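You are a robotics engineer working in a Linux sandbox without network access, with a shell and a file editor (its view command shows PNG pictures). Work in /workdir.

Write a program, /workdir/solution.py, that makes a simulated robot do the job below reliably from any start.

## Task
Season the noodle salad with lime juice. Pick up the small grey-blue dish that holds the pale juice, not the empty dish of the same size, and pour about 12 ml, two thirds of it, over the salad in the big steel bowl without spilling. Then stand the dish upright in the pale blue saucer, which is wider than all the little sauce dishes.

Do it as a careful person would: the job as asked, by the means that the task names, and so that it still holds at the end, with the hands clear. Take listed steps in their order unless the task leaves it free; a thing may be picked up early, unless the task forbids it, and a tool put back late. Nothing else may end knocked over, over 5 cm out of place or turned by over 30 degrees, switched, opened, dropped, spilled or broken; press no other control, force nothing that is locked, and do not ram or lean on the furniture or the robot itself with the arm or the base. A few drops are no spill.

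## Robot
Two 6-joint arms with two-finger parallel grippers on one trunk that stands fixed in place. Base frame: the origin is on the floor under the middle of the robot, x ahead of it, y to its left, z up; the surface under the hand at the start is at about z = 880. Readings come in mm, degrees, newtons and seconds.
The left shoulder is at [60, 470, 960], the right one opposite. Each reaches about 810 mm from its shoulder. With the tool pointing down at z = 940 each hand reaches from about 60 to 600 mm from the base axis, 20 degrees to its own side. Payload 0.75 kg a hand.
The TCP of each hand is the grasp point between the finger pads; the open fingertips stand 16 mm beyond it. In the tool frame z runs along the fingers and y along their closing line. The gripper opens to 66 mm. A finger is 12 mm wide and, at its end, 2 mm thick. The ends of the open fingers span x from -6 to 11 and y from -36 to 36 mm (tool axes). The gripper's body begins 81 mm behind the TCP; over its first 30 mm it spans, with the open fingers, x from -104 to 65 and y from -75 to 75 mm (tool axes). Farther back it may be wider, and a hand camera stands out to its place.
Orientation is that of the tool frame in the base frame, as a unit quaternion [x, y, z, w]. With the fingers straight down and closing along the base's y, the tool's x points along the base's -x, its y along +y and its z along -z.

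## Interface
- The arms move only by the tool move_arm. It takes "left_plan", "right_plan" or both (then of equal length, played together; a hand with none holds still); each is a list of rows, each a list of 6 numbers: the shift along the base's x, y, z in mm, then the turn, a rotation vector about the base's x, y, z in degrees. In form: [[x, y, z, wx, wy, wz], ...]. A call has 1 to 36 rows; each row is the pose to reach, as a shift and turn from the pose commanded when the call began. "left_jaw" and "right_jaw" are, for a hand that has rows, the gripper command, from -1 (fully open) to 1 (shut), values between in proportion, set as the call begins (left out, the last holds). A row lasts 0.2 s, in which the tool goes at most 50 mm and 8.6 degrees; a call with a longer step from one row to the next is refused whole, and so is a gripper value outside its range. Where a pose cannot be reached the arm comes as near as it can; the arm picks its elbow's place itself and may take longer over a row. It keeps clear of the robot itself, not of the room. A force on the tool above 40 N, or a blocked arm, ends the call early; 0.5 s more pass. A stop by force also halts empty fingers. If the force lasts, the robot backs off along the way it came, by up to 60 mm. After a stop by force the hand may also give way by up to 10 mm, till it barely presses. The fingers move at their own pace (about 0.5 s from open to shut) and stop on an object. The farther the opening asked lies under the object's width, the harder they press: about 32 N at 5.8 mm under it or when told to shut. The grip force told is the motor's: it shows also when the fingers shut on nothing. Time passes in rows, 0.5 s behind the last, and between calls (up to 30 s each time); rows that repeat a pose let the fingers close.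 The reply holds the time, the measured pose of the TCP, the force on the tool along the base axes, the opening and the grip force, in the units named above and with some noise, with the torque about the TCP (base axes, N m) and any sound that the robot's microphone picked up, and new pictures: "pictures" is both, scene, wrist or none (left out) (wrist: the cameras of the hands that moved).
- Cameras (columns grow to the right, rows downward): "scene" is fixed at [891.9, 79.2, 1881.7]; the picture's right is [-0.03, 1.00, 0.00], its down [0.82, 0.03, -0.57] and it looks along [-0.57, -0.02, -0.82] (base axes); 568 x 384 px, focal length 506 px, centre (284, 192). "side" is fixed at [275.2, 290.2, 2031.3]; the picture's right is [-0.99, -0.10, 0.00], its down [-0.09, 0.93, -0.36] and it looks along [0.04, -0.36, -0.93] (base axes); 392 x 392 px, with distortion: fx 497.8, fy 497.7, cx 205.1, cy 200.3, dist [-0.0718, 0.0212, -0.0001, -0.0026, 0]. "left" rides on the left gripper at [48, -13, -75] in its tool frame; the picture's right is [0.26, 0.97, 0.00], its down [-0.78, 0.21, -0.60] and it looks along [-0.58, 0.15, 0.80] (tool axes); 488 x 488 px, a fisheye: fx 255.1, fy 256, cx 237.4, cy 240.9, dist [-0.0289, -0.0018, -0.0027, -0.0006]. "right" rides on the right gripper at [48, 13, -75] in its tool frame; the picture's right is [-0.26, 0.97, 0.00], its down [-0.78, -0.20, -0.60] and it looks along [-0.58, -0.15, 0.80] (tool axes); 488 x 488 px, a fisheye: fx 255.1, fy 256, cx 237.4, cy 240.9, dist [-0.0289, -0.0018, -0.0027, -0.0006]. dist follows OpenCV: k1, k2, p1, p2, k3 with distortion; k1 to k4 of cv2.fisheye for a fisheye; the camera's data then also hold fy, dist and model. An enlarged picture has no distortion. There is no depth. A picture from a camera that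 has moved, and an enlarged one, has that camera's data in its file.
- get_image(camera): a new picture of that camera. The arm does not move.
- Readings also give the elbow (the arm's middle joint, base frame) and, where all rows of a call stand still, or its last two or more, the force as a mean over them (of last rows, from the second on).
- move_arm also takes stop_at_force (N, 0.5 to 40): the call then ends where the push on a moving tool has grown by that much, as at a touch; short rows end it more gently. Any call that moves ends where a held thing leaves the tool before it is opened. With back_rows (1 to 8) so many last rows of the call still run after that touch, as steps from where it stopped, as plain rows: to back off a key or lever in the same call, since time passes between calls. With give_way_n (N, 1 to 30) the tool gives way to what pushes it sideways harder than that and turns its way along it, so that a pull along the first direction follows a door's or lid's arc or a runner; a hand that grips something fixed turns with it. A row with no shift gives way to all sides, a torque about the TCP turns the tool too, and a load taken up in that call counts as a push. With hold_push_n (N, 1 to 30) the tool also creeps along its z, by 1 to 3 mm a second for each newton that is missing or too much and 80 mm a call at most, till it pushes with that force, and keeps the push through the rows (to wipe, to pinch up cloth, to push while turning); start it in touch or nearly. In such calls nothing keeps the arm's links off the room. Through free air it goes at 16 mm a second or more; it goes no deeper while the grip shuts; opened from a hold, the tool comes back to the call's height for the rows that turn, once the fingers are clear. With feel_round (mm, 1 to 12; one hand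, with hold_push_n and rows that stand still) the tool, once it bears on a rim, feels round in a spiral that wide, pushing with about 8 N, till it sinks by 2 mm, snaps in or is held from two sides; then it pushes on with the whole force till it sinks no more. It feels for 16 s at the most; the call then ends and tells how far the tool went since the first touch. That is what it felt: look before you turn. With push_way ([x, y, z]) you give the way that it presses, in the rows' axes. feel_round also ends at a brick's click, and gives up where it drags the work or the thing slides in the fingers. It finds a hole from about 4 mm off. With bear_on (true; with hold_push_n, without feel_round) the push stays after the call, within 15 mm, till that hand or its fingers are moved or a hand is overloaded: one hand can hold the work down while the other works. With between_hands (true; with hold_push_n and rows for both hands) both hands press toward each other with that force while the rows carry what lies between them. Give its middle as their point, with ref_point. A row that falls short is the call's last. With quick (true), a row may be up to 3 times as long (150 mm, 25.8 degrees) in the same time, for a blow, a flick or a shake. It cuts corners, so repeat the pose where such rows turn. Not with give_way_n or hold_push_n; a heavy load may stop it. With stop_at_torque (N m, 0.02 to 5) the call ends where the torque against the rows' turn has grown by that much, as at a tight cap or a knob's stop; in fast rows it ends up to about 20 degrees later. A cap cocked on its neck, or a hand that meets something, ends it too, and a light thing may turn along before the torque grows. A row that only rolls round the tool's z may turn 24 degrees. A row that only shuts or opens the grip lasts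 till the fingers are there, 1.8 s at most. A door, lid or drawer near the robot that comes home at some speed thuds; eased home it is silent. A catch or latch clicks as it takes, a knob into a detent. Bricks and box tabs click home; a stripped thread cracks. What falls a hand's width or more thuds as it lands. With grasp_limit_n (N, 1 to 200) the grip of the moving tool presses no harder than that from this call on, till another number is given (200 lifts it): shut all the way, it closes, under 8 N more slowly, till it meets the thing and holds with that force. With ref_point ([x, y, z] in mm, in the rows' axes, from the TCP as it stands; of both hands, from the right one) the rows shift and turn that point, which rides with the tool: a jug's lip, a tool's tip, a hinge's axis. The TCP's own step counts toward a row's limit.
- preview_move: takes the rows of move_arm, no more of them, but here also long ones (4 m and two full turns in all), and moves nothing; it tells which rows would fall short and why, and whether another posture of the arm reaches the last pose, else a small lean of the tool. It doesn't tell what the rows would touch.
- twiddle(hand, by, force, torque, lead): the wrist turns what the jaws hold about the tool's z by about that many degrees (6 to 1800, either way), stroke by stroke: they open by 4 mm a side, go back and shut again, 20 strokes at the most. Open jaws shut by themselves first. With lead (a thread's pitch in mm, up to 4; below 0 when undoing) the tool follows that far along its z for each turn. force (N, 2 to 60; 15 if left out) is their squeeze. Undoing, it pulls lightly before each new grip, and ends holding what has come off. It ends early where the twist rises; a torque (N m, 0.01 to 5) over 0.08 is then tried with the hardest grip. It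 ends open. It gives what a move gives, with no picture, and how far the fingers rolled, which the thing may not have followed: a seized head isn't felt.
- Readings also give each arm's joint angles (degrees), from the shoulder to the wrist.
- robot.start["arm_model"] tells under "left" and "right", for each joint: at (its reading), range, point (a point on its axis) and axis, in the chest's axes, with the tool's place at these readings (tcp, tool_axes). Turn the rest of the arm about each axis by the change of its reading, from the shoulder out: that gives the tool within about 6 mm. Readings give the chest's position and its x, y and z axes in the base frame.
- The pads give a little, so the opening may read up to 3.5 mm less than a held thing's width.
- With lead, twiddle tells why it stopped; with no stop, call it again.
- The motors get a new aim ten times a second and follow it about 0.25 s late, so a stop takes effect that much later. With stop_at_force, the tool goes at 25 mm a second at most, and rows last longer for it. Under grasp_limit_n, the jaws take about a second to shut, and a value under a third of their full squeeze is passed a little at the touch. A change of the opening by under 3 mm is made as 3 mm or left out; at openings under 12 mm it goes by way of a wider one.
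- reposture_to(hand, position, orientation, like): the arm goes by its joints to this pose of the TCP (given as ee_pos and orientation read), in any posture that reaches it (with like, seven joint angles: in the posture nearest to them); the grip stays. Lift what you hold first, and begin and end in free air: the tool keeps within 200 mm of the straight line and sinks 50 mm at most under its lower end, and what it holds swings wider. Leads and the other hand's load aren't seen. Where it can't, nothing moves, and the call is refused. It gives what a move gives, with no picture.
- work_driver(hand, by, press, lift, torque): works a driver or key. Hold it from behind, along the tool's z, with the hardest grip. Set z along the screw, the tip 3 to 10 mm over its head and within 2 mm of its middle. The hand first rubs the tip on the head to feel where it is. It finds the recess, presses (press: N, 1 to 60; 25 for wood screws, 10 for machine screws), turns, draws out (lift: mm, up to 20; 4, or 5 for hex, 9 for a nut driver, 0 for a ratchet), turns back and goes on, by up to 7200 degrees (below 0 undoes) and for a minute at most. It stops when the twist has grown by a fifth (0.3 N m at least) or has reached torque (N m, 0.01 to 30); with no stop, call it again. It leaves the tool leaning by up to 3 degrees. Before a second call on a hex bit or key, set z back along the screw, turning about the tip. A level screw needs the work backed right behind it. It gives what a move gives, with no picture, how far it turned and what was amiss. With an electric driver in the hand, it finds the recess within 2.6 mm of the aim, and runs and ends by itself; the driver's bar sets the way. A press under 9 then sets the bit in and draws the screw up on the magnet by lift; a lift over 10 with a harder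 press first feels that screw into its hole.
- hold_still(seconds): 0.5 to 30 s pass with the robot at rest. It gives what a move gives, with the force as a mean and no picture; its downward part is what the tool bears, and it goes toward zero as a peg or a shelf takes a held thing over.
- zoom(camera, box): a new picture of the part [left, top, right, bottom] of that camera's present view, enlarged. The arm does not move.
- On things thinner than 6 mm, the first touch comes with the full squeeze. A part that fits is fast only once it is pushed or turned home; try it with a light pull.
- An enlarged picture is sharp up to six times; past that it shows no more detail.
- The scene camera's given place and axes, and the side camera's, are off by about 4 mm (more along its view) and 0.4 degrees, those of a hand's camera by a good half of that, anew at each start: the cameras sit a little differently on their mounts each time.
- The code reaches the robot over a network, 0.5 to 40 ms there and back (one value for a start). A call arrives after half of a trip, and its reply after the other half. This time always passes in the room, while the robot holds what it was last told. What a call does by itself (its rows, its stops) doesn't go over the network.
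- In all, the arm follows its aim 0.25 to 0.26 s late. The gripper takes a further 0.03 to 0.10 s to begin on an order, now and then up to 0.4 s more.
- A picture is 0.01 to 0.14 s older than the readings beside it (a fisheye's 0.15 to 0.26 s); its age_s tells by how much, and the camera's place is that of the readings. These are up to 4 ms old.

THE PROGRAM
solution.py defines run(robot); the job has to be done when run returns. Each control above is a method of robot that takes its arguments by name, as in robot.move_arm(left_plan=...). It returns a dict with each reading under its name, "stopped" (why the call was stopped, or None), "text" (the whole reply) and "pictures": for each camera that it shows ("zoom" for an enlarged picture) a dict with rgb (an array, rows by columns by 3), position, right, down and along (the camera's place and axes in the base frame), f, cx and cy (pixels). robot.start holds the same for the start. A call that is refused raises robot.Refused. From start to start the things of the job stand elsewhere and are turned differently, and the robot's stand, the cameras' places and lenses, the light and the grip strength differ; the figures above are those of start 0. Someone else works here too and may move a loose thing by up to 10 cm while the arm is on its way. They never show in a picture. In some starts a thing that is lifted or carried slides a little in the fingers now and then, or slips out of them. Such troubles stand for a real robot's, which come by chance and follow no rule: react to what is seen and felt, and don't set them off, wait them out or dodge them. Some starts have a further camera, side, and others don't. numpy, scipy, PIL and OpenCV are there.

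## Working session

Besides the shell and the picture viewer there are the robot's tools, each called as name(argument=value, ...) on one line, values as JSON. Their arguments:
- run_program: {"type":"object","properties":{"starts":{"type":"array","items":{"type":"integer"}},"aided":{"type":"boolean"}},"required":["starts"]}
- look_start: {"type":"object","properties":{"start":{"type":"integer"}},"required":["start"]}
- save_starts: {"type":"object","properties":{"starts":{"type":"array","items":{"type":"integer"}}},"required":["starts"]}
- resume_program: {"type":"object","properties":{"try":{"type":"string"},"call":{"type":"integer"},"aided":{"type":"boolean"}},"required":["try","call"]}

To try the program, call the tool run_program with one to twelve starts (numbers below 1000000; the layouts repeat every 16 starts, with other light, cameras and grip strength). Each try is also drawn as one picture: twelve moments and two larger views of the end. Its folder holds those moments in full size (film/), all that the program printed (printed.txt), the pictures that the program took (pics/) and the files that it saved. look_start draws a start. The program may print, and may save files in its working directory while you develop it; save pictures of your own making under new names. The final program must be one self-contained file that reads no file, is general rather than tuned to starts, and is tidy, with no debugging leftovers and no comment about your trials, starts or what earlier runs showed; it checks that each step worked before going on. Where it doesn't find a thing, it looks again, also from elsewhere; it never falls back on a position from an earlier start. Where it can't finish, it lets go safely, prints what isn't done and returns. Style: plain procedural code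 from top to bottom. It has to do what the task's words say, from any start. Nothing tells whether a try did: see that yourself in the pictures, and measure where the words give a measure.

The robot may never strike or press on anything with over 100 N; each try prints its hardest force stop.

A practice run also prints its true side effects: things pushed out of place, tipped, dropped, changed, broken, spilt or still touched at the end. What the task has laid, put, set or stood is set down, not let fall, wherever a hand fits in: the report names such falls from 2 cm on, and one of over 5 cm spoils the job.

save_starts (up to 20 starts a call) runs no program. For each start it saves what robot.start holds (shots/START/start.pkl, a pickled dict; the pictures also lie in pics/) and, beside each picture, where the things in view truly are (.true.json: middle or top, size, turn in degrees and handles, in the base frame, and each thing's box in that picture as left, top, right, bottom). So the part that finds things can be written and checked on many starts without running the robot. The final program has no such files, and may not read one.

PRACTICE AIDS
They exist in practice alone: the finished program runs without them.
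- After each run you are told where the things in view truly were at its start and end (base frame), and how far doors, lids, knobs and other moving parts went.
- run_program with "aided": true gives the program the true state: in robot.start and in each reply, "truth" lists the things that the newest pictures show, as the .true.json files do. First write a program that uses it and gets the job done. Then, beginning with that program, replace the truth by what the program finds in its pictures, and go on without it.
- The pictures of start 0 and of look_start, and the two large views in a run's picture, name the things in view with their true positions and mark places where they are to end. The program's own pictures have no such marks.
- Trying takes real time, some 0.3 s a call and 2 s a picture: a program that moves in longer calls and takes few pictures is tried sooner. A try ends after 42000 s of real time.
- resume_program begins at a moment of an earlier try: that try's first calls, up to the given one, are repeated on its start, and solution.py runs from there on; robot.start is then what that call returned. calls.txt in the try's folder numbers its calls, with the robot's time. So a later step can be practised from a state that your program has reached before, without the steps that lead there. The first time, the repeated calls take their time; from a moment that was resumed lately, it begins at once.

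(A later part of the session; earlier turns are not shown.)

```bash
cd /workdir && ls && cat build.sh && wc -l src/* && cat src/a_head.py src/b_geo.py src/c_motion.py
```

```text
build.sh
dev
pics
runs
shots
solution.py
src
src_old1
start0
#!/bin/bash
cd /workdir/src && cat [a-y]_*.py > ../solution.py && python3 -c "import ast;ast.parse(open('/workdir/solution.py').read())" && echo built
   53 src/a_head.py
   44 src/b_geo.py
  124 src/c_motion.py
   88 src/d_cam.py
  100 src/e_fit.py
   31 src/f_juice.py
   82 src/g_find.py
  216 src/h_job.py
   95 src/z_x1.py
   16 src/z_x2.py
   31 src/z_x3.py
   37 src/z_x4.py
  917 total
"""Pour two thirds of the lime juice over the salad and stand the dish in the saucer.

Lengths are in mm, angles in degrees, volumes in ml. The right arm does the job. Its readings
are some degrees off, so each thing is measured with the wrist camera just before it is needed.
"""
import cv2
import numpy as np
from scipy.ndimage import gaussian_filter, map_coordinates, maximum_filter
from scipy.optimize import least_squares
from scipy.spatial.transform import Rotation as Rot
import pickle  #D

UP = np.array([0.0, 0.0, 1.0])
DOWN = Rot.from_quat([0, 1, 0, 0])
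COUNTER = 880.0
ROUND = np.linspace(0, 2 * np.pi, 120, endpoint=False)

# Rims: radius of the lip's middle, its half thickness, its height, and the wall's lean.
DISH = {"radius": 31.8, "lip": 1.4, "height": 25.7, "flare": 28}
SAUCER = {"radius": 45.6, "lip": 1.4, "height": 20.0, "flare": 45}
BOWL = {"radius": 137.0, "lip": 2.0, "height": 96.0, "flare": 40}

# The dish's inner face: depth under the rim at each radius.
INSIDE_RADIUS = [0, 19, 21.2, 23.1, 26.7, 30.2]
INSIDE_DEPTH = [19.6, 19.4, 18.4, 15.4, 7.7, 0]

# Front inner corner of an open fingertip and the middle line of the fingers, in tool axes.
TIP = np.array([7.5, 33.1, 16.0])
FINGER_X = 2.5
WALL_LEAN = 25
PINCH_DEPTH = 15.0
TO_WALL = np.array([0.0, -1.0, 0.0])
HELD_AXIS = np.array([0.0, 0.44, -0.898])
GRIP = (3, 7, 12)

POUR_DEPTH = 36
REST = 9.7
LOOKOUTS = [(330, -280), (330, -80), (400, 100), (520, -120), (520, -300)]

JOINTS = [0, 1, 3, 4, 5, 6]
FRICTION = np.array([0.15, 0.85, 0.35, 0.2, 0.25, 0.2])
LOG = []  #D


def keep(tag, data):  #D
    LOG.append((tag, data))  #D
    return data  #D
#D
#D
class Trouble(Exception):
    """A step that cannot be finished."""


# ---------------------------------------------------------------- geometry

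def unit(v):
    v = np.asarray(v, float)
    return v / np.linalg.norm(v, axis=-1, keepdims=True)


def level(v, up=UP):
    """The direction of v within the plane square to up."""
    return unit(v - up * (v @ up))


def angle(a, b):
    return np.degrees(np.arccos(np.clip(unit(a) @ unit(b), -1, 1)))


def turn(axis, degrees):
    return Rot.from_rotvec(unit(axis) * np.radians(degrees))


def frame(up, ahead):
    ahead = level(ahead, up)
    return Rot.from_matrix(np.c_[ahead, np.cross(up, ahead), up])


def across(n):
    """Two unit vectors square to n and to each other."""
    u = unit(np.cross(n, np.eye(3)[np.argmin(np.abs(n[:2]))]))
    return u, np.cross(n, u)


def spokes(n):
    u, v = across(n)
    return np.cos(ROUND)[:, None] * u + np.sin(ROUND)[:, None] * v


def pose(reading):
    return np.array(reading["right_ee_pos"], float), Rot.from_quat(reading["right_orientation"])


def pose_gap(p, R, p0, R0):
    return np.r_[p - p0, np.degrees((R * R0.inv()).as_rotvec())]


# ---------------------------------------------------------------- motion

def forward(model, q):
    """Tool position, orientation and Jacobian (per degree) at joint angles q."""
    spin, shift, axes = np.eye(3), np.zeros(3), []
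    for reading, j in zip(q, JOINTS):
        axis, point = unit(model["axis"][j]), np.array(model["point"][j], float)
        axes.append((spin @ axis, spin @ point + shift))
        step = cv2.Rodrigues(axis * np.radians(reading - model["at"][j]))[0]
        spin, shift = spin @ step, spin @ (point - step @ point) + shift
    tcp = spin @ model["tcp"] + shift
    a, o = np.array(axes).transpose(1, 0, 2)
    jacobian = np.hstack([np.radians(np.cross(a, tcp - o)), a]).T
    return tcp + model["chest"], Rot.from_matrix(spin @ np.array(model["tool_axes"]).T), jacobian


def inverse(model, p, R, q):
    """Joint angles near q for a tool pose, and whether they reach it."""
    for _ in range(40):
        p0, R0, jacobian = forward(model, q)
        gap = pose_gap(p, R, p0, R0)
        if np.abs(gap).max() < 0.01:
            break
        step = np.linalg.solve(jacobian.T @ jacobian + 0.003 * np.eye(6), jacobian.T @ gap)
        q = q + step / max(1, np.abs(step).max() / 15)
    low, high = np.array(model["range"])[JOINTS].T
    return q, np.abs(gap).max() < 0.5 and bool(np.all((q > low + 3) & (q < high - 3)))


def joints(arm):
    readings = np.array(arm["now"]["right_joint angles"], float)[JOINTS]
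    return inverse(arm["model"], *pose(arm["now"]), readings)[0]


def new_arm(robot):
    start = robot.start
    model = dict(start["arm_model"]["right"], chest=np.array(start["chest position"], float))
    return {"robot": robot, "model": model, "now": start, "aim": pose(start), "sag": np.zeros(6),
            "shoulder": model["chest"] + model["point"][1], "camera_shift": np.zeros(3),
            "skew": Rot.identity(), "dish": None}


def hand(arm):
    """The tool's pose, with its orientation corrected by what was last seen to stand level."""
    p, R = pose(arm["now"])
    return p, arm["skew"] * R


def reachable(arm, p, R):
    """Whether a pose is within reach, with some room to spare."""
    return all(inverse(arm["model"], p + extra * unit(p - arm["shoulder"]), arm["skew"].inv() * R, joints(arm))[1]
               for extra in (0, 15))


def follow(arm, path, hold, **options):
    """Run through tool poses, one a row, leading each joint by its friction and its sag."""
    model = arm["model"]
    q = first = mark = joints(arm)
    lead = inverse(model, *arm["aim"], q)[0] - q
    rows, way = [], np.zeros(6)
    for p, R in path + path[-1:] * hold:
        q, reached = inverse(model, p, R, q)
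        if not reached:
            raise Trouble("a pose is out of the arm's reach")
        moved = np.abs(q - mark) > 0.06
        way, mark = np.where(moved, np.sign(q - mark), way), np.where(moved, q, mark)
        wanted = np.where(way != 0, arm["sag"] + way * FRICTION, lead)
        lead = lead + np.clip(wanted - lead, -0.7 * FRICTION, 0.7 * FRICTION)
        rows.append(pose_gap(*forward(model, q + lead)[:2], *arm["aim"]))
    arm["now"] = arm["robot"].move_arm(right_plan=np.array(rows).tolist(), **options)
    if arm["now"]["stopped"]:
        arm["aim"] = pose(arm["now"])
        return
    arm["aim"] = forward(model, q + lead)[:2]
    real = joints(arm)
    lag = q + lead - real
    sag = np.where(way * (real - first) > 0.15, 0.2 * arm["sag"] + 0.8 * (lag - way * FRICTION), arm["sag"])
    arm["sag"] = np.clip(np.clip(sag, lag - FRICTION, lag + FRICTION), -3, 3)
    keep("trace", (q, real - first, way, lag, real - q))  #D


def move(arm, p, R, speed=150, spin=30, point=np.zeros(3), hold=2, **options):
    """Ease to a pose, the given tool point going straight; speeds are peaks. False if stopped."""
    (p0, R0), R = pose(arm["now"]), arm["skew"].inv() * R
    swing = (R * R0.inv()).as_rotvec()
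    begin, end = p0 + R0.apply(point), p + R.apply(point)
    seconds = 1.6 * max(np.linalg.norm(end - begin) / speed, np.degrees(np.linalg.norm(swing)) / spin)
    rows = max(3, int(np.ceil(seconds / 0.2)))
    parts = int(np.ceil(rows / (36 - hold)))
    rows = int(np.ceil(rows / parts))
    ease = 0.5 - 0.5 * np.cos(np.pi * np.arange(1, rows + 1) / rows)
    for part in range(parts):
        path = []
        for s in (part + ease) / parts:
            Rs = Rot.from_rotvec(swing * s) * R0
            path.append((begin + s * (end - begin) - Rs.apply(point), Rs))
        follow(arm, path, hold, **options)
        if arm["now"]["stopped"]:
            break
    r = arm["now"]  #D
    keep("note", f"t {r['time_s']} move {np.round(p, 1)} err {np.round(pose_gap(*pose(r), p, R), 1)} F {r['right_ft_force']} w {r['right_grip_width']} {r['stopped'] or ''}")  #D
    return not arm["now"]["stopped"]


def settle(arm, p, R, within, **options):
    """Move to a pose and correct until the reading is near it. False if stopped."""
    for _ in range(4):
        if not move(arm, p, R, **options):
            return False
        if np.linalg.norm(pose(arm["now"])[0] - p) < within:
            break
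    return True


def set_jaws(arm, opening, rows=3, **options):
    """Ask for an opening of the fingers with the arm at rest, and return the opening read."""
    arm["now"] = arm["robot"].move_arm(right_plan=[[0] * 6] * rows, right_jaw=1 - opening / 33, **options)
    if arm["now"]["stopped"]:
        arm["aim"] = pose(arm["now"])
    r = arm["now"]  #D
    keep("note", f"t {r['time_s']} jaws {opening} {options} w {r['right_grip_width']} f {r['right_grip_force']} p {r['right_ee_pos']} {r['stopped'] or ''}")  #D
    return arm["now"]["right_grip_width"]
```

```bash
cd /workdir && cat src/d_cam.py src/e_fit.py src/f_juice.py
```

```text
# ---------------------------------------------------------------- cameras

def project(cam, points):
    local = (np.atleast_2d(points) - cam["position"]) @ np.array([cam["right"], cam["down"], cam["along"]]).T
    x, y, z = local.T
    if cam.get("model") == "fisheye":
        r = np.hypot(x, y) + 1e-9
        t = np.arctan2(r, z)
        gain = t * np.polyval([*cam["dist"][::-1], 1], t * t) / r
        x, y = x * gain, y * gain
    else:
        x, y = x / np.maximum(z, 1), y / np.maximum(z, 1)
        if cam.get("dist") is not None:
            k1, k2, p1, p2, k3 = cam["dist"]
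            r2 = np.minimum(x * x + y * y, 1.5)
            gain = np.polyval([k3, k2, k1, 1], r2)
            x, y = (x * gain + 2 * p1 * x * y + p2 * (r2 + 2 * x * x),
                    y * gain + 2 * p2 * x * y + p1 * (r2 + 2 * y * y))
    return np.c_[cam["cx"] + cam["f"] * x, cam["cy"] + cam.get("fy", cam["f"]) * y]


def sample(image, uv):
    return map_coordinates(image, [uv[..., 1], uv[..., 0]], order=1, mode="nearest")


def placed(arm, cam, name):
    """A picture's data, with the wrist camera's place corrected."""
    cam = dict(cam, name=name, position=np.array(cam["position"], float))
    if name == "right":
        p, R = hand(arm)
        cam["position"] = p + arm["skew"].apply(cam["position"] - p) + R.apply(arm["camera_shift"])
        cam.update({key: arm["skew"].apply(cam[key]) for key in ("right", "down", "along")})
    return cam


def look(arm, name="right", tag="look"):
    reply = arm["robot"].get_image(camera=name)
    keep(tag, dict(placed(arm, reply["pictures"][name], name), state=arm["now"], skew=arm["skew"], dish=arm["dish"], truth=reply.get("truth")))  #D
    return placed(arm, reply["pictures"][name], name)


def close_up(arm, cam, centre, radius, tag="zoom"):
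    """An enlarged picture round a point of the camera's present view, or None if it is out of view."""
    height, width = cam["rgb"].shape[:2]
    uv = project(cam, centre + radius * spokes(unit(centre - cam["position"])))
    middle, half = (uv.min(0) + uv.max(0)) / 2, np.ptp(uv, axis=0).max() / 2
    box = np.clip(np.r_[middle - half, middle + half], 0, [width, height] * 2).round().astype(int)
    if min(box[2:] - box[:2]) < max(half, 8):
        return None
    reply = arm["robot"].zoom(camera=cam["name"], box=box.tolist())
    keep(tag, dict(placed(arm, reply["pictures"]["zoom"], cam["name"]), state=arm["now"], skew=arm["skew"], dish=arm["dish"], truth=reply.get("truth")))  #D
    return placed(arm, reply["pictures"]["zoom"], cam["name"])


def in_tool(arm, cam):
    """The same picture with its camera given in tool axes."""
    p, R = hand(arm)
    axes = {key: R.inv().apply(cam[key]) for key in ("right", "down", "along")}
    return dict(cam, position=R.inv().apply(cam["position"] - p), **axes)


def find_tip(cam, side):
    """Where the front inner corner of an open finger appears on the plane of the tips, and how well."""
    grain = 0.2
    x, y = np.meshgrid(np.arange(-18, 18, grain) + TIP[0], side * (np.arange(-16, 16, grain) + TIP[1]), indexing="ij")
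    uv = project(cam, np.c_[x.ravel(), y.ravel(), np.full(x.size, TIP[2])]).reshape(*x.shape, 2)
    patch = sample(cam["rgb"].max(2).astype(np.float32), uv)
    dark, light = np.percentile(patch, [10, 70])
    patch = np.clip((patch - dark) / max(light - dark, 30), 0.2, 0.6)
    a, b = np.meshgrid(np.arange(-30, 16) * grain, np.arange(-15, 31) * grain, indexing="ij")
    corner = 1 - ((b >= 0) & (a <= -0.25 * np.maximum(b - 2, 0))).astype(np.float32)
    match = cv2.matchTemplate(patch.astype(np.float32), corner, cv2.TM_CCOEFF_NORMED)
    i, j = np.unravel_index(match.argmax(), match.shape)
    return np.array([x[i + 30, j + 15] + grain / 2, y[i + 30, j + 15] - side * grain / 2, TIP[2]]), match[i, j]


def calibrate(arm, cam):
    """Correct the wrist camera's place by the open fingertips. False if they don't stand out."""
    cam = in_tool(arm, cam)
    (a, score_a), (b, score_b) = find_tip(cam, -1), find_tip(cam, 1)
    shift = TIP * [1, 0, 1] - 2 * TIP[1] / (b[1] - a[1]) * ((a + b) / 2 - cam["position"]) - cam["position"]
    keep("note", f"calibrate {shift.round(1)} {score_a:.2f} {score_b:.2f} {a[0] - b[0]:.1f}")  #D
    if min(score_a, score_b) < 0.9 or abs(a[0] - b[0]) > 2 or np.linalg.norm(shift) > 14:
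        return False
    arm["camera_shift"] = arm["camera_shift"] + shift
    return True


# ---------------------------------------------------------------- rims

def tints(cam):
    """Log colour ratios of a picture, and masks of its vivid parts and of what is too dark to use."""
    if "tints" not in cam:
        rgb = cv2.GaussianBlur(cam["rgb"].astype(np.float32), (0, 0), 1.0)
        red, green, blue = np.log(rgb + 6).transpose(2, 0, 1)
        bright = rgb.max(2)
        dark = (bright < 0.36 * np.percentile(bright, 85)).astype(np.uint8)
        dark[:2] = dark[-2:] = dark[:, :2] = dark[:, -2:] = 1
        cam["tints"] = {"blue": blue - red, "green": green - blue, "light": green,
                        "tomato": (red - green > 0.5).astype(np.float32),
                        "leaf": ((green - blue > 0.5) & (green > red)).astype(np.float32),
                        "dark": cv2.dilate(dark, np.ones((5, 5))).astype(np.float32)}
    return cam["tints"]


def spot(cam, shape, middle, span):
    """Places round middle where a rim of this shape is bluer than the counter, the likeliest first."""
    grain = shape["radius"] / 16
    steps = np.arange(-span - 22 * grain, span + 22 * grain, grain)
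    x, y = np.meshgrid(middle[0] + steps, middle[1] + steps, indexing="ij")
    plane = np.dstack([x, y, np.full(x.shape, middle[2])])
    uv = project(cam, plane.reshape(-1, 3)).reshape(*x.shape, 2)
    blue, tomato, leaf, dark = (sample(tints(cam)[name], uv) for name in ("blue", "tomato", "leaf", "dark"))
    plain = np.maximum(dark, tomato) < 0.1
    if not plain.any():
        return []
    blue = np.maximum(blue, np.median(blue[plain]))
    score = np.zeros(x.shape)
    for spoke in spokes(UP)[::3, :2]:
        inner, outer = (tuple(-np.round(spoke * r).astype(int)) for r in (14.5, 19))
        usable = np.maximum(np.roll(dark, inner, (0, 1)), np.roll(dark, outer, (0, 1))) < 0.1
        fall = np.roll(blue, inner, (0, 1)) - np.roll(blue, outer, (0, 1))
        score += np.tanh(fall / 0.1) * usable / 40
    tomato, leaf = cv2.blur(tomato, (19, 19)), cv2.blur(leaf, (19, 19))
    score += np.minimum(8 * np.minimum(tomato, leaf), 0.6) if shape is BOWL else -3 * (tomato + leaf)
    score[np.maximum(np.abs(x - middle[0]), np.abs(y - middle[1])) > span] = 0
    peaks = (score == maximum_filter(score, 25)) & (score > 0.3)
    return list(plane[peaks][np.argsort(-score[peaks])])


def seek_edges(cam, points, reach, margin, shine):
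    """Round a rim, the nearest edges where blue ends or brightness jumps: pixels, normals, px per mm, strength."""
    uv = project(cam, points)
    along = np.roll(uv, -1, 0) - np.roll(uv, 1, 0)
    normal = unit(np.c_[along[:, 1], -along[:, 0]])
    normal *= np.sign(np.sum((uv - uv.mean(0)) * normal))
    side = unit(np.cross(points - cam["position"], np.roll(points, -1, 0) - np.roll(points, 1, 0)))
    scale = np.abs(np.sum((project(cam, points + side) - uv) * normal, 1)) + 1e-6
    step = max(reach / 24, 0.25 / np.median(scale))
    offsets = np.arange(-32, 33) * step
    grid = uv[:, None] + ((offsets + margin) * scale[:, None])[..., None] * normal[:, None]
    blue, green, light = (7.5 * gaussian_filter(sample(tints(cam)[name], grid), (0.7, 3), (0, 1), mode=("wrap", "nearest"))
                          for name in ("blue", "green", "light"))
    edge = np.maximum(-blue, 0) + shine * (np.maximum(-light, 0.5 * light) + 4 * np.maximum(-green, 0))
    edge[sample(tints(cam)["dark"], grid) > 0.1] = 0
    best = np.clip((np.minimum(edge, 0.2 + 0.02 * edge) * np.exp(-0.5 * (offsets / reach) ** 2)).argmax(1), 1, 63)
    rows = np.arange(len(points))
    before, peak, after = edge[rows, best - 1], edge[rows, best], edge[rows, best + 1]
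    fine = np.clip(0.5 * (before - after) / np.minimum(before - 2 * peak + after, -1e-9), -1, 1)
    found = uv + ((offsets[best] + fine * step) * scale)[:, None] * normal
    return found, normal, scale, np.where((before > 0) & (after > 0), peak, 0)


def misses(cam, points, edges):
    found, normal, scale, _ = edges
    return np.sum((project(cam, points) - found) * normal, 1) / scale


def fit_rim(cam, shape, centre, axis, reaches, prior=None, shine=0.0):
    """Fit a vessel's rim to a picture: centre, axis, and the share of the rim in view that agrees."""
    (u, v), ring = across(axis), spokes(axis)

    def rim(x):
        n = unit(axis + np.radians(x[3]) * u + np.radians(x[4]) * v)
        return x[:3] + shape["radius"] * unit(ring - np.outer(ring @ n, n)), n

    def costs(x):
        points, n = rim(x)
        known = prior(x[:3], n) if prior else np.r_[0.3 * x[3:], 0.02 * (x[:3] - centre)]
        return np.r_[np.sqrt(trust) * misses(cam, points, edges) / spread, known]

    x = np.r_[centre, 0.0, 0.0]
    for reach in reaches:
        points, n = rim(x)
        edges = seek_edges(cam, points, reach, shape["lip"], shine)
        sight = cam["position"] - points
        clear = np.sum(sight * ring, 1) < np.tan(np.radians(shape["flare"])) * (sight @ n)
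        seen = sample(tints(cam)["dark"], project(cam, points)) < 0.1
        weight = np.clip(edges[3] / 0.06, 0, 1) * np.where(clear, 1, 0.15) * seen
        spread = max(reach / 6, 0.15)
        for slack in (3, 1, 1):
            trust = weight / (1 + (misses(cam, rim(x)[0], edges) / (slack * spread)) ** 2)
            x = least_squares(costs, x, max_nfev=4).x
    points, n = rim(x)
    agree = (np.abs(misses(cam, points, edges)) < 2.5 * spread) & (edges[3] > 0.02)
    return x[:3], n, np.sum(agree & clear & seen) / max(np.sum(clear & seen), 45)


# ---------------------------------------------------------------- juice

def dish_inside(centre, axis):
    """An even grid of points on the dish's inner face, and the area each covers seen along the axis."""
    grain = 0.35
    x, y = np.meshgrid(*[np.arange(-31, 31, grain)] * 2)
    within = np.hypot(x, y) < INSIDE_RADIUS[-1]
    x, y = x[within], y[within]
    u, v = across(axis)
    depth = np.interp(np.hypot(x, y), INSIDE_RADIUS, INSIDE_DEPTH)
    return centre + np.outer(x, u) + np.outer(y, v) - np.outer(depth, axis), grain ** 2


def measure_juice(cam, centre, axis, up):
    """The volume under the juice's edge on the dish's inner face, and how clearly that edge shows."""
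    points, area = dish_inside(centre, axis)
    sight = cam["position"] - points
    at_rim = points + sight * (((centre - points) @ axis) / (sight @ axis))[:, None]
    uv = project(cam, points)
    seen = (np.linalg.norm(at_rim - centre, axis=1) < INSIDE_RADIUS[-1] - 1) & (sample(tints(cam)["dark"], uv) < 0.1)
    if seen.sum() < 2000:
        return 0.0, 0.0
    heights, green = points[seen] @ up, sample(tints(cam)["green"], uv[seen])
    marks = np.arange(*np.percentile(heights, [2, 98]), 0.1)
    near = np.exp(-0.5 * ((heights - marks[:, None]) / 0.9) ** 2)
    below, above = near * (heights < marks[:, None]), near * (heights >= marks[:, None])
    step = below @ green / (below.sum(1) + 10) - above @ green / (above.sum(1) + 10)
    surface = marks[step.argmax()]
    return np.maximum(surface - points @ up, 0).sum() * area / (axis @ up) / 1000, step.max()
```

```bash
cd /workdir && cat src/g_find.py src/h_job.py
```

```text
# ---------------------------------------------------------------- finding things

def mask_held(arm, cam):
    """Mark the held dish in a wrist picture as a part not to be used."""
    if arm["dish"]:
        (centre, axis), (p, R) = arm["dish"], hand(arm)
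        outline = np.r_[centre + 35 * spokes(axis), centre - DISH["height"] * axis + 25 * spokes(axis)]
        hull = cv2.convexHull(project(cam, p + R.apply(outline)).round().astype(np.int32))
        cv2.fillConvexPoly(tints(cam)["dark"], hull, 1.0)
    return cam


def level_by(arm, centre, axis):
    """Turn the hand's frame about the tool so that a standing vessel is upright, and return its centre."""
    righting = Rot.align_vectors([UP], [axis])[0]
    p = hand(arm)[0]
    arm["skew"] = righting * arm["skew"]
    return p + righting.apply(centre - p)


def plausible(fit, guess, least):
    centre, axis, share = fit
    keep("note", f"  coarse {centre.round(1)} tilt {angle(axis, UP):.1f} q {share:.2f}")  #D
    return share > least and angle(axis, UP) < 12 and abs(centre[2] - guess[2]) < 32


def locate_bowl(arm, guess):
    """The middle of the bowl's rim near guess, by the wrist camera, or None."""
    cam, fits = mask_held(arm, look(arm, tag="loc")), []
    for shift in sorted(([x, y, 0] for x in range(-105, 106, 35) for y in range(-105, 106, 35)), key=np.linalg.norm):
        fit = fit_rim(cam, BOWL, guess + shift, UP, (20, 14, 10, 6, 3, 2))
        fits += [fit] if plausible(fit, guess, 0.5) else []
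        if fits and fits[-1][2] > 0.65:
            break
    return level_by(arm, *max(fits, key=lambda fit: fit[2])[:2]) if fits else None


def locate(arm, shape, guess):
    """The middle of a standing vessel's rim near guess, by the wrist camera, or None. A dish must hold juice."""
    if shape is BOWL:
        return locate_bowl(arm, guess)
    cam = mask_held(arm, look(arm, tag="loc"))
    for start in spot(cam, shape, guess, 130)[:3] + [guess]:
        fit = fit_rim(cam, shape, start, UP, (12, 8, 5, 3, 2))
        near = close_up(arm, cam, fit[0], 1.3 * shape["radius"], "loc_z") if plausible(fit, guess, 0.6) else None
        if near is None:
            continue
        centre, axis, share = fit_rim(mask_held(arm, near), shape, *fit[:2], (3, 1.5, 0.8))
        keep("note", f"  fine {centre.round(1)} tilt {angle(axis, UP):.1f} q {share:.2f}")  #D
        if shape is DISH:
            arm["juice"], contrast = measure_juice(near, centre, axis, axis)
            keep("note", f"  juice {arm['juice']:.1f} {contrast:.3f}")  #D
        if share > 0.5 and (shape is not DISH or contrast > 0.018):
            return level_by(arm, centre, axis)
    return None


def sightings(arm, cams, shape):
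    """Likely places of a vessel within the arm's range, the best of each picture first."""
    middle = np.array([450, -100, COUNTER + shape["height"]])
    ranked = [(rank, place) for cam in cams for rank, place in enumerate(
        c for c in spot(cam, shape, middle, 420) if np.linalg.norm(c - arm["shoulder"]) < 700 + shape["radius"])]
    return [place for rank, place in sorted(ranked, key=lambda pair: pair[0]) if rank < 2]


def seek(arm, shape, name, view):
    """Find a vessel: go to view(place, attempt) for each likely place till the wrist camera confirms it."""
    cams, tried = arm["overview"], []
    for lookout in LOOKOUTS:
        for place in sightings(arm, cams, shape) + [np.r_[lookout, COUNTER + shape["height"]]]:
            attempt = sum(np.linalg.norm(place - other) < 60 for other in tried)
            tried.append(place)
            spot_pose = view(place, attempt) if attempt < 2 else None
            if spot_pose and reachable(arm, *spot_pose):
                travel(arm, *spot_pose)
                found = locate(arm, shape, place)
                if found is not None:
                    return found
        cams = [look(arm, cam["name"]) for cam in cams]
    raise Trouble(f"the {name} was not found")


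# ---------------------------------------------------------------- holding the dish

def pinch_pose(centre, side, back=0.0):
    """The tool pose with the fingers astride the dish's wall on one side, drawn back along them."""
    lean = np.radians(WALL_LEAN)
    z, y = -np.cos(lean) * UP - np.sin(lean) * side, np.sin(lean) * UP - np.cos(lean) * side
    R = Rot.from_matrix(np.c_[np.cross(y, z), y, z])
    return centre + (DISH["radius"] - 0.4) * side + R.apply([-FINGER_X, 1.5, PINCH_DEPTH - TIP[2] - back]), R


def carry_pose(arm, centre, side):
    """The tool pose that holds the dish upright with its rim's middle at centre, pinched on that side."""
    held, axis = arm["dish"]
    R = frame(UP, side) * frame(axis, TO_WALL).inv()
    return centre - R.apply(held), R


def pinched_wall(centre, axis):
    """The point of the rim between the fingers, in tool axes."""
    return centre + DISH["radius"] * level(TO_WALL, axis)


def pinch_prior(centre, axis):
    """How far a place of the dish in the hand is from one that the shut fingers allow."""
    x, y, z = pinched_wall(centre, axis)
    return np.array([(x - FINGER_X) / 0.5, (y + 1.5) / 0.2, (z - 1.5) / 8, axis[0] / 0.015, (axis[1] - HELD_AXIS[1]) / 0.005])


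def check_hold(arm, tag="held"):
    """Measure how the dish sits in the fingers; return the wrist picture and a close-up in tool axes."""
    cam = look(arm, tag=tag)
    (centre, axis), (p, R) = arm["dish"], hand(arm)
    near = in_tool(arm, close_up(arm, cam, p + R.apply(centre), 44, tag + "_z"))
    fits = [fit_rim(near, DISH, centre + [0, 0, slide], axis, (5, 3, 1.5, 0.8), pinch_prior, 0.4) for slide in (0, 6)]
    centre, axis, share = max(fits, key=lambda fit: fit[2])
    keep("note", f"  {tag} C {centre.round(1)} n {axis.round(3)} q {share:.2f} depth {TIP[2] - pinched_wall(centre, axis)[2]:.1f} w {arm['now']['right_grip_width']}")  #D
    if arm["now"]["right_grip_width"] < 1:
        arm["dish"] = None
        raise Trouble("the dish has left the fingers")
    if share > 0.45:
        arm["dish"] = centre, axis
    return cam, near


def travel(arm, p, R, **options):
    """A move through free air, gentle enough for the juice."""
    if not move(arm, p, R, **{"speed": 100 if arm["dish"] else 200, "spin": 22 if arm["dish"] else 35, **options}):
        raise Trouble(f"the arm was stopped: {arm['now']['stopped']}")


def let_go(arm):
    """Open the fingers a little and draw them straight out and up."""
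    set_jaws(arm, 13, 6, grasp_limit_n=5)
    arm["dish"] = None
    p, R = hand(arm)
    move(arm, p + R.apply([0, 0, -25]), R, speed=25)
    move(arm, p + R.apply([0, 0, -80]), R, speed=80, right_jaw=1 - 22 / 33)


# ---------------------------------------------------------------- the steps

def calibrate_camera(arm, bowl):
    """Hold the open fingers over bare counter beside the bowl and calibrate the wrist camera by them."""
    for shift in ([20, -235], [-40, -250], [-30, -190], [60, -280]):
        travel(arm, np.r_[bowl[:2] + shift, COUNTER + 190], DOWN, right_jaw=-1)
        if calibrate(arm, look(arm, tag="cal")):
            return


def pinch_side(arm, dish, bowl):
    """The side of the dish to pinch: away from the bowl, as nearly as the arm can."""
    sides = [turn(UP, swing).apply(level(dish - bowl)) for swing in (0, -30, 30, -60, 60)]
    return next((side for side in sides if all(reachable(arm, *pinch_pose(dish, side, back)) for back in (0, 150))), sides[0])


def reach_dish(arm, dish, side):
    """Bring the open fingers astride the wall, measuring on the way; None if the dish is no longer there."""
    for back, leeway in ((70, 30), (28, 10)):
        travel(arm, *pinch_pose(dish, side, back), speed=80)
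        seen = locate(arm, DISH, dish)
        if seen is None or np.linalg.norm(seen - dish) > leeway:
            return None
        dish = seen
    settle(arm, *pinch_pose(dish, side, 18), 1.5, speed=25)
    look(arm, tag="pre")  #D
    travel(arm, *pinch_pose(dish, side), speed=15)
    return dish


def pick_up(arm, bowl):
    def view(place, attempt):
        return pinch_pose(place, turn(UP, -35 * attempt).apply(pinch_side(arm, place, bowl)), 150)

    set_jaws(arm, 22, 1)
    dish = seek(arm, DISH, "dish of lime juice", view)
    for _ in range(4):
        side = pinch_side(arm, dish, bowl)
        at = reach_dish(arm, dish, side)
        if at is not None:
            break
        travel(arm, *pinch_pose(dish, side, 150))
        seen = locate(arm, DISH, dish)
        dish = seen if seen is not None else seek(arm, DISH, "dish of lime juice", view)
    dish = at
    p, R = hand(arm)
    keep("note", f"  open C {R.inv().apply(dish - p).round(1)} n {R.inv().apply(UP).round(3)}")  #D
    close_up(arm, look(arm, tag="open"), dish, 44, "open_z")  #D
    for force in GRIP:
        set_jaws(arm, 0, 8 if force == 3 else 3, grasp_limit_n=force)
    arm["dish"] = np.array([FINGER_X, -1.5, TIP[2] - PINCH_DEPTH]) - DISH["radius"] * level(TO_WALL, HELD_AXIS), HELD_AXIS
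    check_hold(arm, "shut")
    travel(arm, *carry_pose(arm, dish + 15 * UP, side), speed=15)
    check_hold(arm, "lift1")
    travel(arm, *carry_pose(arm, dish + 135 * UP, side), speed=60)
    check_hold(arm, "lift2")
    return dish


def pour_pose(arm, bowl, short, tilt, rise=0.0):
    """The tool pose that tips the dish low over the salad, short of the bowl's middle, and its lip in tool axes."""
    side = level(arm["shoulder"] - bowl)
    way = np.cross(UP, side)
    foot = DISH["height"] * np.cos(np.radians(tilt)) - 10 * np.sin(np.radians(tilt))
    lip = bowl + short * side - 10 * way + (foot - POUR_DEPTH + rise) * UP
    p, R = carry_pose(arm, lip - DISH["radius"] * way, side)
    tipping = turn(np.cross(UP, way), tilt)
    return lip + tipping.apply(p - lip), tipping * R, R.inv().apply(lip - p)


def shortfall(arm, bowl, stages):
    """How far short of the bowl's middle the dish must stay for the arm to reach these tilts and rises."""
    return next((short for short in range(30, 200, 10)
                 if all(reachable(arm, *pour_pose(arm, bowl, short, *stage)[:2]) for stage in stages)), 200)


def tip_dish(arm, bowl, short, tilt, rise, spin, hold):
    """Move the dish about its lip; return the bowl's new place, the dish's tilt, and the juice left in it."""
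    p, R, lip = pour_pose(arm, bowl, short, tilt, rise)
    travel(arm, p, R, speed=40, spin=spin, point=lip, hold=hold)
    cam, near = check_hold(arm, "tip")
    centre, axis, share = fit_rim(mask_held(arm, cam), BOWL, bowl, UP, (10, 6, 3, 2, 1.2) if rise else (6, 3, 2, 1.2))
    keep("note", f"  bowl {centre.round(1)} tilt {angle(axis, UP):.1f} q {share:.2f}")  #D
    if share > 0.3 and angle(axis, UP) < 4 and np.linalg.norm(centre - bowl) < 15:
        bowl = level_by(arm, centre, axis)
    up = hand(arm)[1].inv().apply(UP)
    left, contrast = measure_juice(near, *arm["dish"], up)
    keep("note", f"  POUR asked {tilt:.1f} tilt {angle(arm['dish'][1], up):.1f} left {left:.2f} c {contrast:.3f}")  #D
    return bowl, angle(arm["dish"][1], up), left


def pour(arm):
    def view(place, attempt):
        return pour_pose(arm, place, max(shortfall(arm, place, [(0, 75)]), 70) + 35 * attempt, 0, 75)[:2]

    goal = 0.30 * arm["juice"]
    bowl = seek(arm, BOWL, "salad bowl", view)
    short = shortfall(arm, bowl, [(0, 30), (13, 0), (35, 0)])
    for tilt, rise in ((0, 30), (12, 8)):
        bowl, tilt, left = tip_dish(arm, bowl, short, tilt, rise, 6, 3)
    step = 17 - tilt
    for _ in range(14):
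        bowl, tilt, left = tip_dish(arm, bowl, short, tilt + step, 0, 3, 12)
        if left < goal + 0.35 or tilt > 35:
            break
        step = np.clip(1.1 * (left - goal), 1, 3)
    tip_dish(arm, bowl, short, 0, 30, 8, 3)
    travel(arm, *view(bowl, 0), speed=60)
    check_hold(arm, "after")


def set_down(arm):
    def over(place, height, aside):
        side = level(arm["shoulder"] - place)
        return carry_pose(arm, place + height * UP + aside * np.cross(UP, side), side)

    saucer = seek(arm, SAUCER, "saucer", lambda place, attempt: over(place, 140, 70 + 30 * attempt))
    travel(arm, *over(saucer, 60, 45), speed=70)
    saucer = locate(arm, SAUCER, saucer)
    check_hold(arm, "presaucer")
    for gap in (25, 12, 6, 3, 0):
        sag = arm["sag"]
        travel(arm, *over(saucer, REST + gap, 0), speed=40 if gap > 20 else 12)
        close_up(arm, look(arm, tag="down"), saucer, 62, "down_z")  #D
        p, R = hand(arm)
        keep("note", f"  down {gap} at {(p + R.apply(arm['dish'][0]) - saucer - REST * UP).round(1)}")  #D
        if (p + R.apply(arm["dish"][0]) - saucer)[2] < REST + 1.5:
            break
    arm["sag"] = sag
    let_go(arm)
    close_up(arm, look(arm, tag="free"), saucer, 62, "free_z")  #D
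    p, R = hand(arm)
    travel(arm, p + 60 * UP, R)
    return saucer


def job(arm):
    pictures = arm["robot"].start["pictures"]
    arm["overview"] = [placed(arm, pictures[name], name) for name in ("scene", "side") if name in pictures]
    bowl = sightings(arm, arm["overview"], BOWL)[0]
    calibrate_camera(arm, bowl)
    pick_up(arm, bowl)
    pour(arm)
    saucer = set_down(arm)
    arm["now"] = arm["robot"].hold_still(seconds=4)  #D
    close_up(arm, look(arm, tag="end"), saucer, 55, "end_z")  #D
    close_up(arm, arm["overview"][-1], bowl, 220, "end_bowl")  #D


def run(robot):
    keep("start", robot.start)  #D
    arm = new_arm(robot)
    try:
        job(arm)
    except Exception as x:
        import traceback; traceback.print_exc()
    pickle.dump(LOG, open('log.pkl', 'wb'))  #D
```

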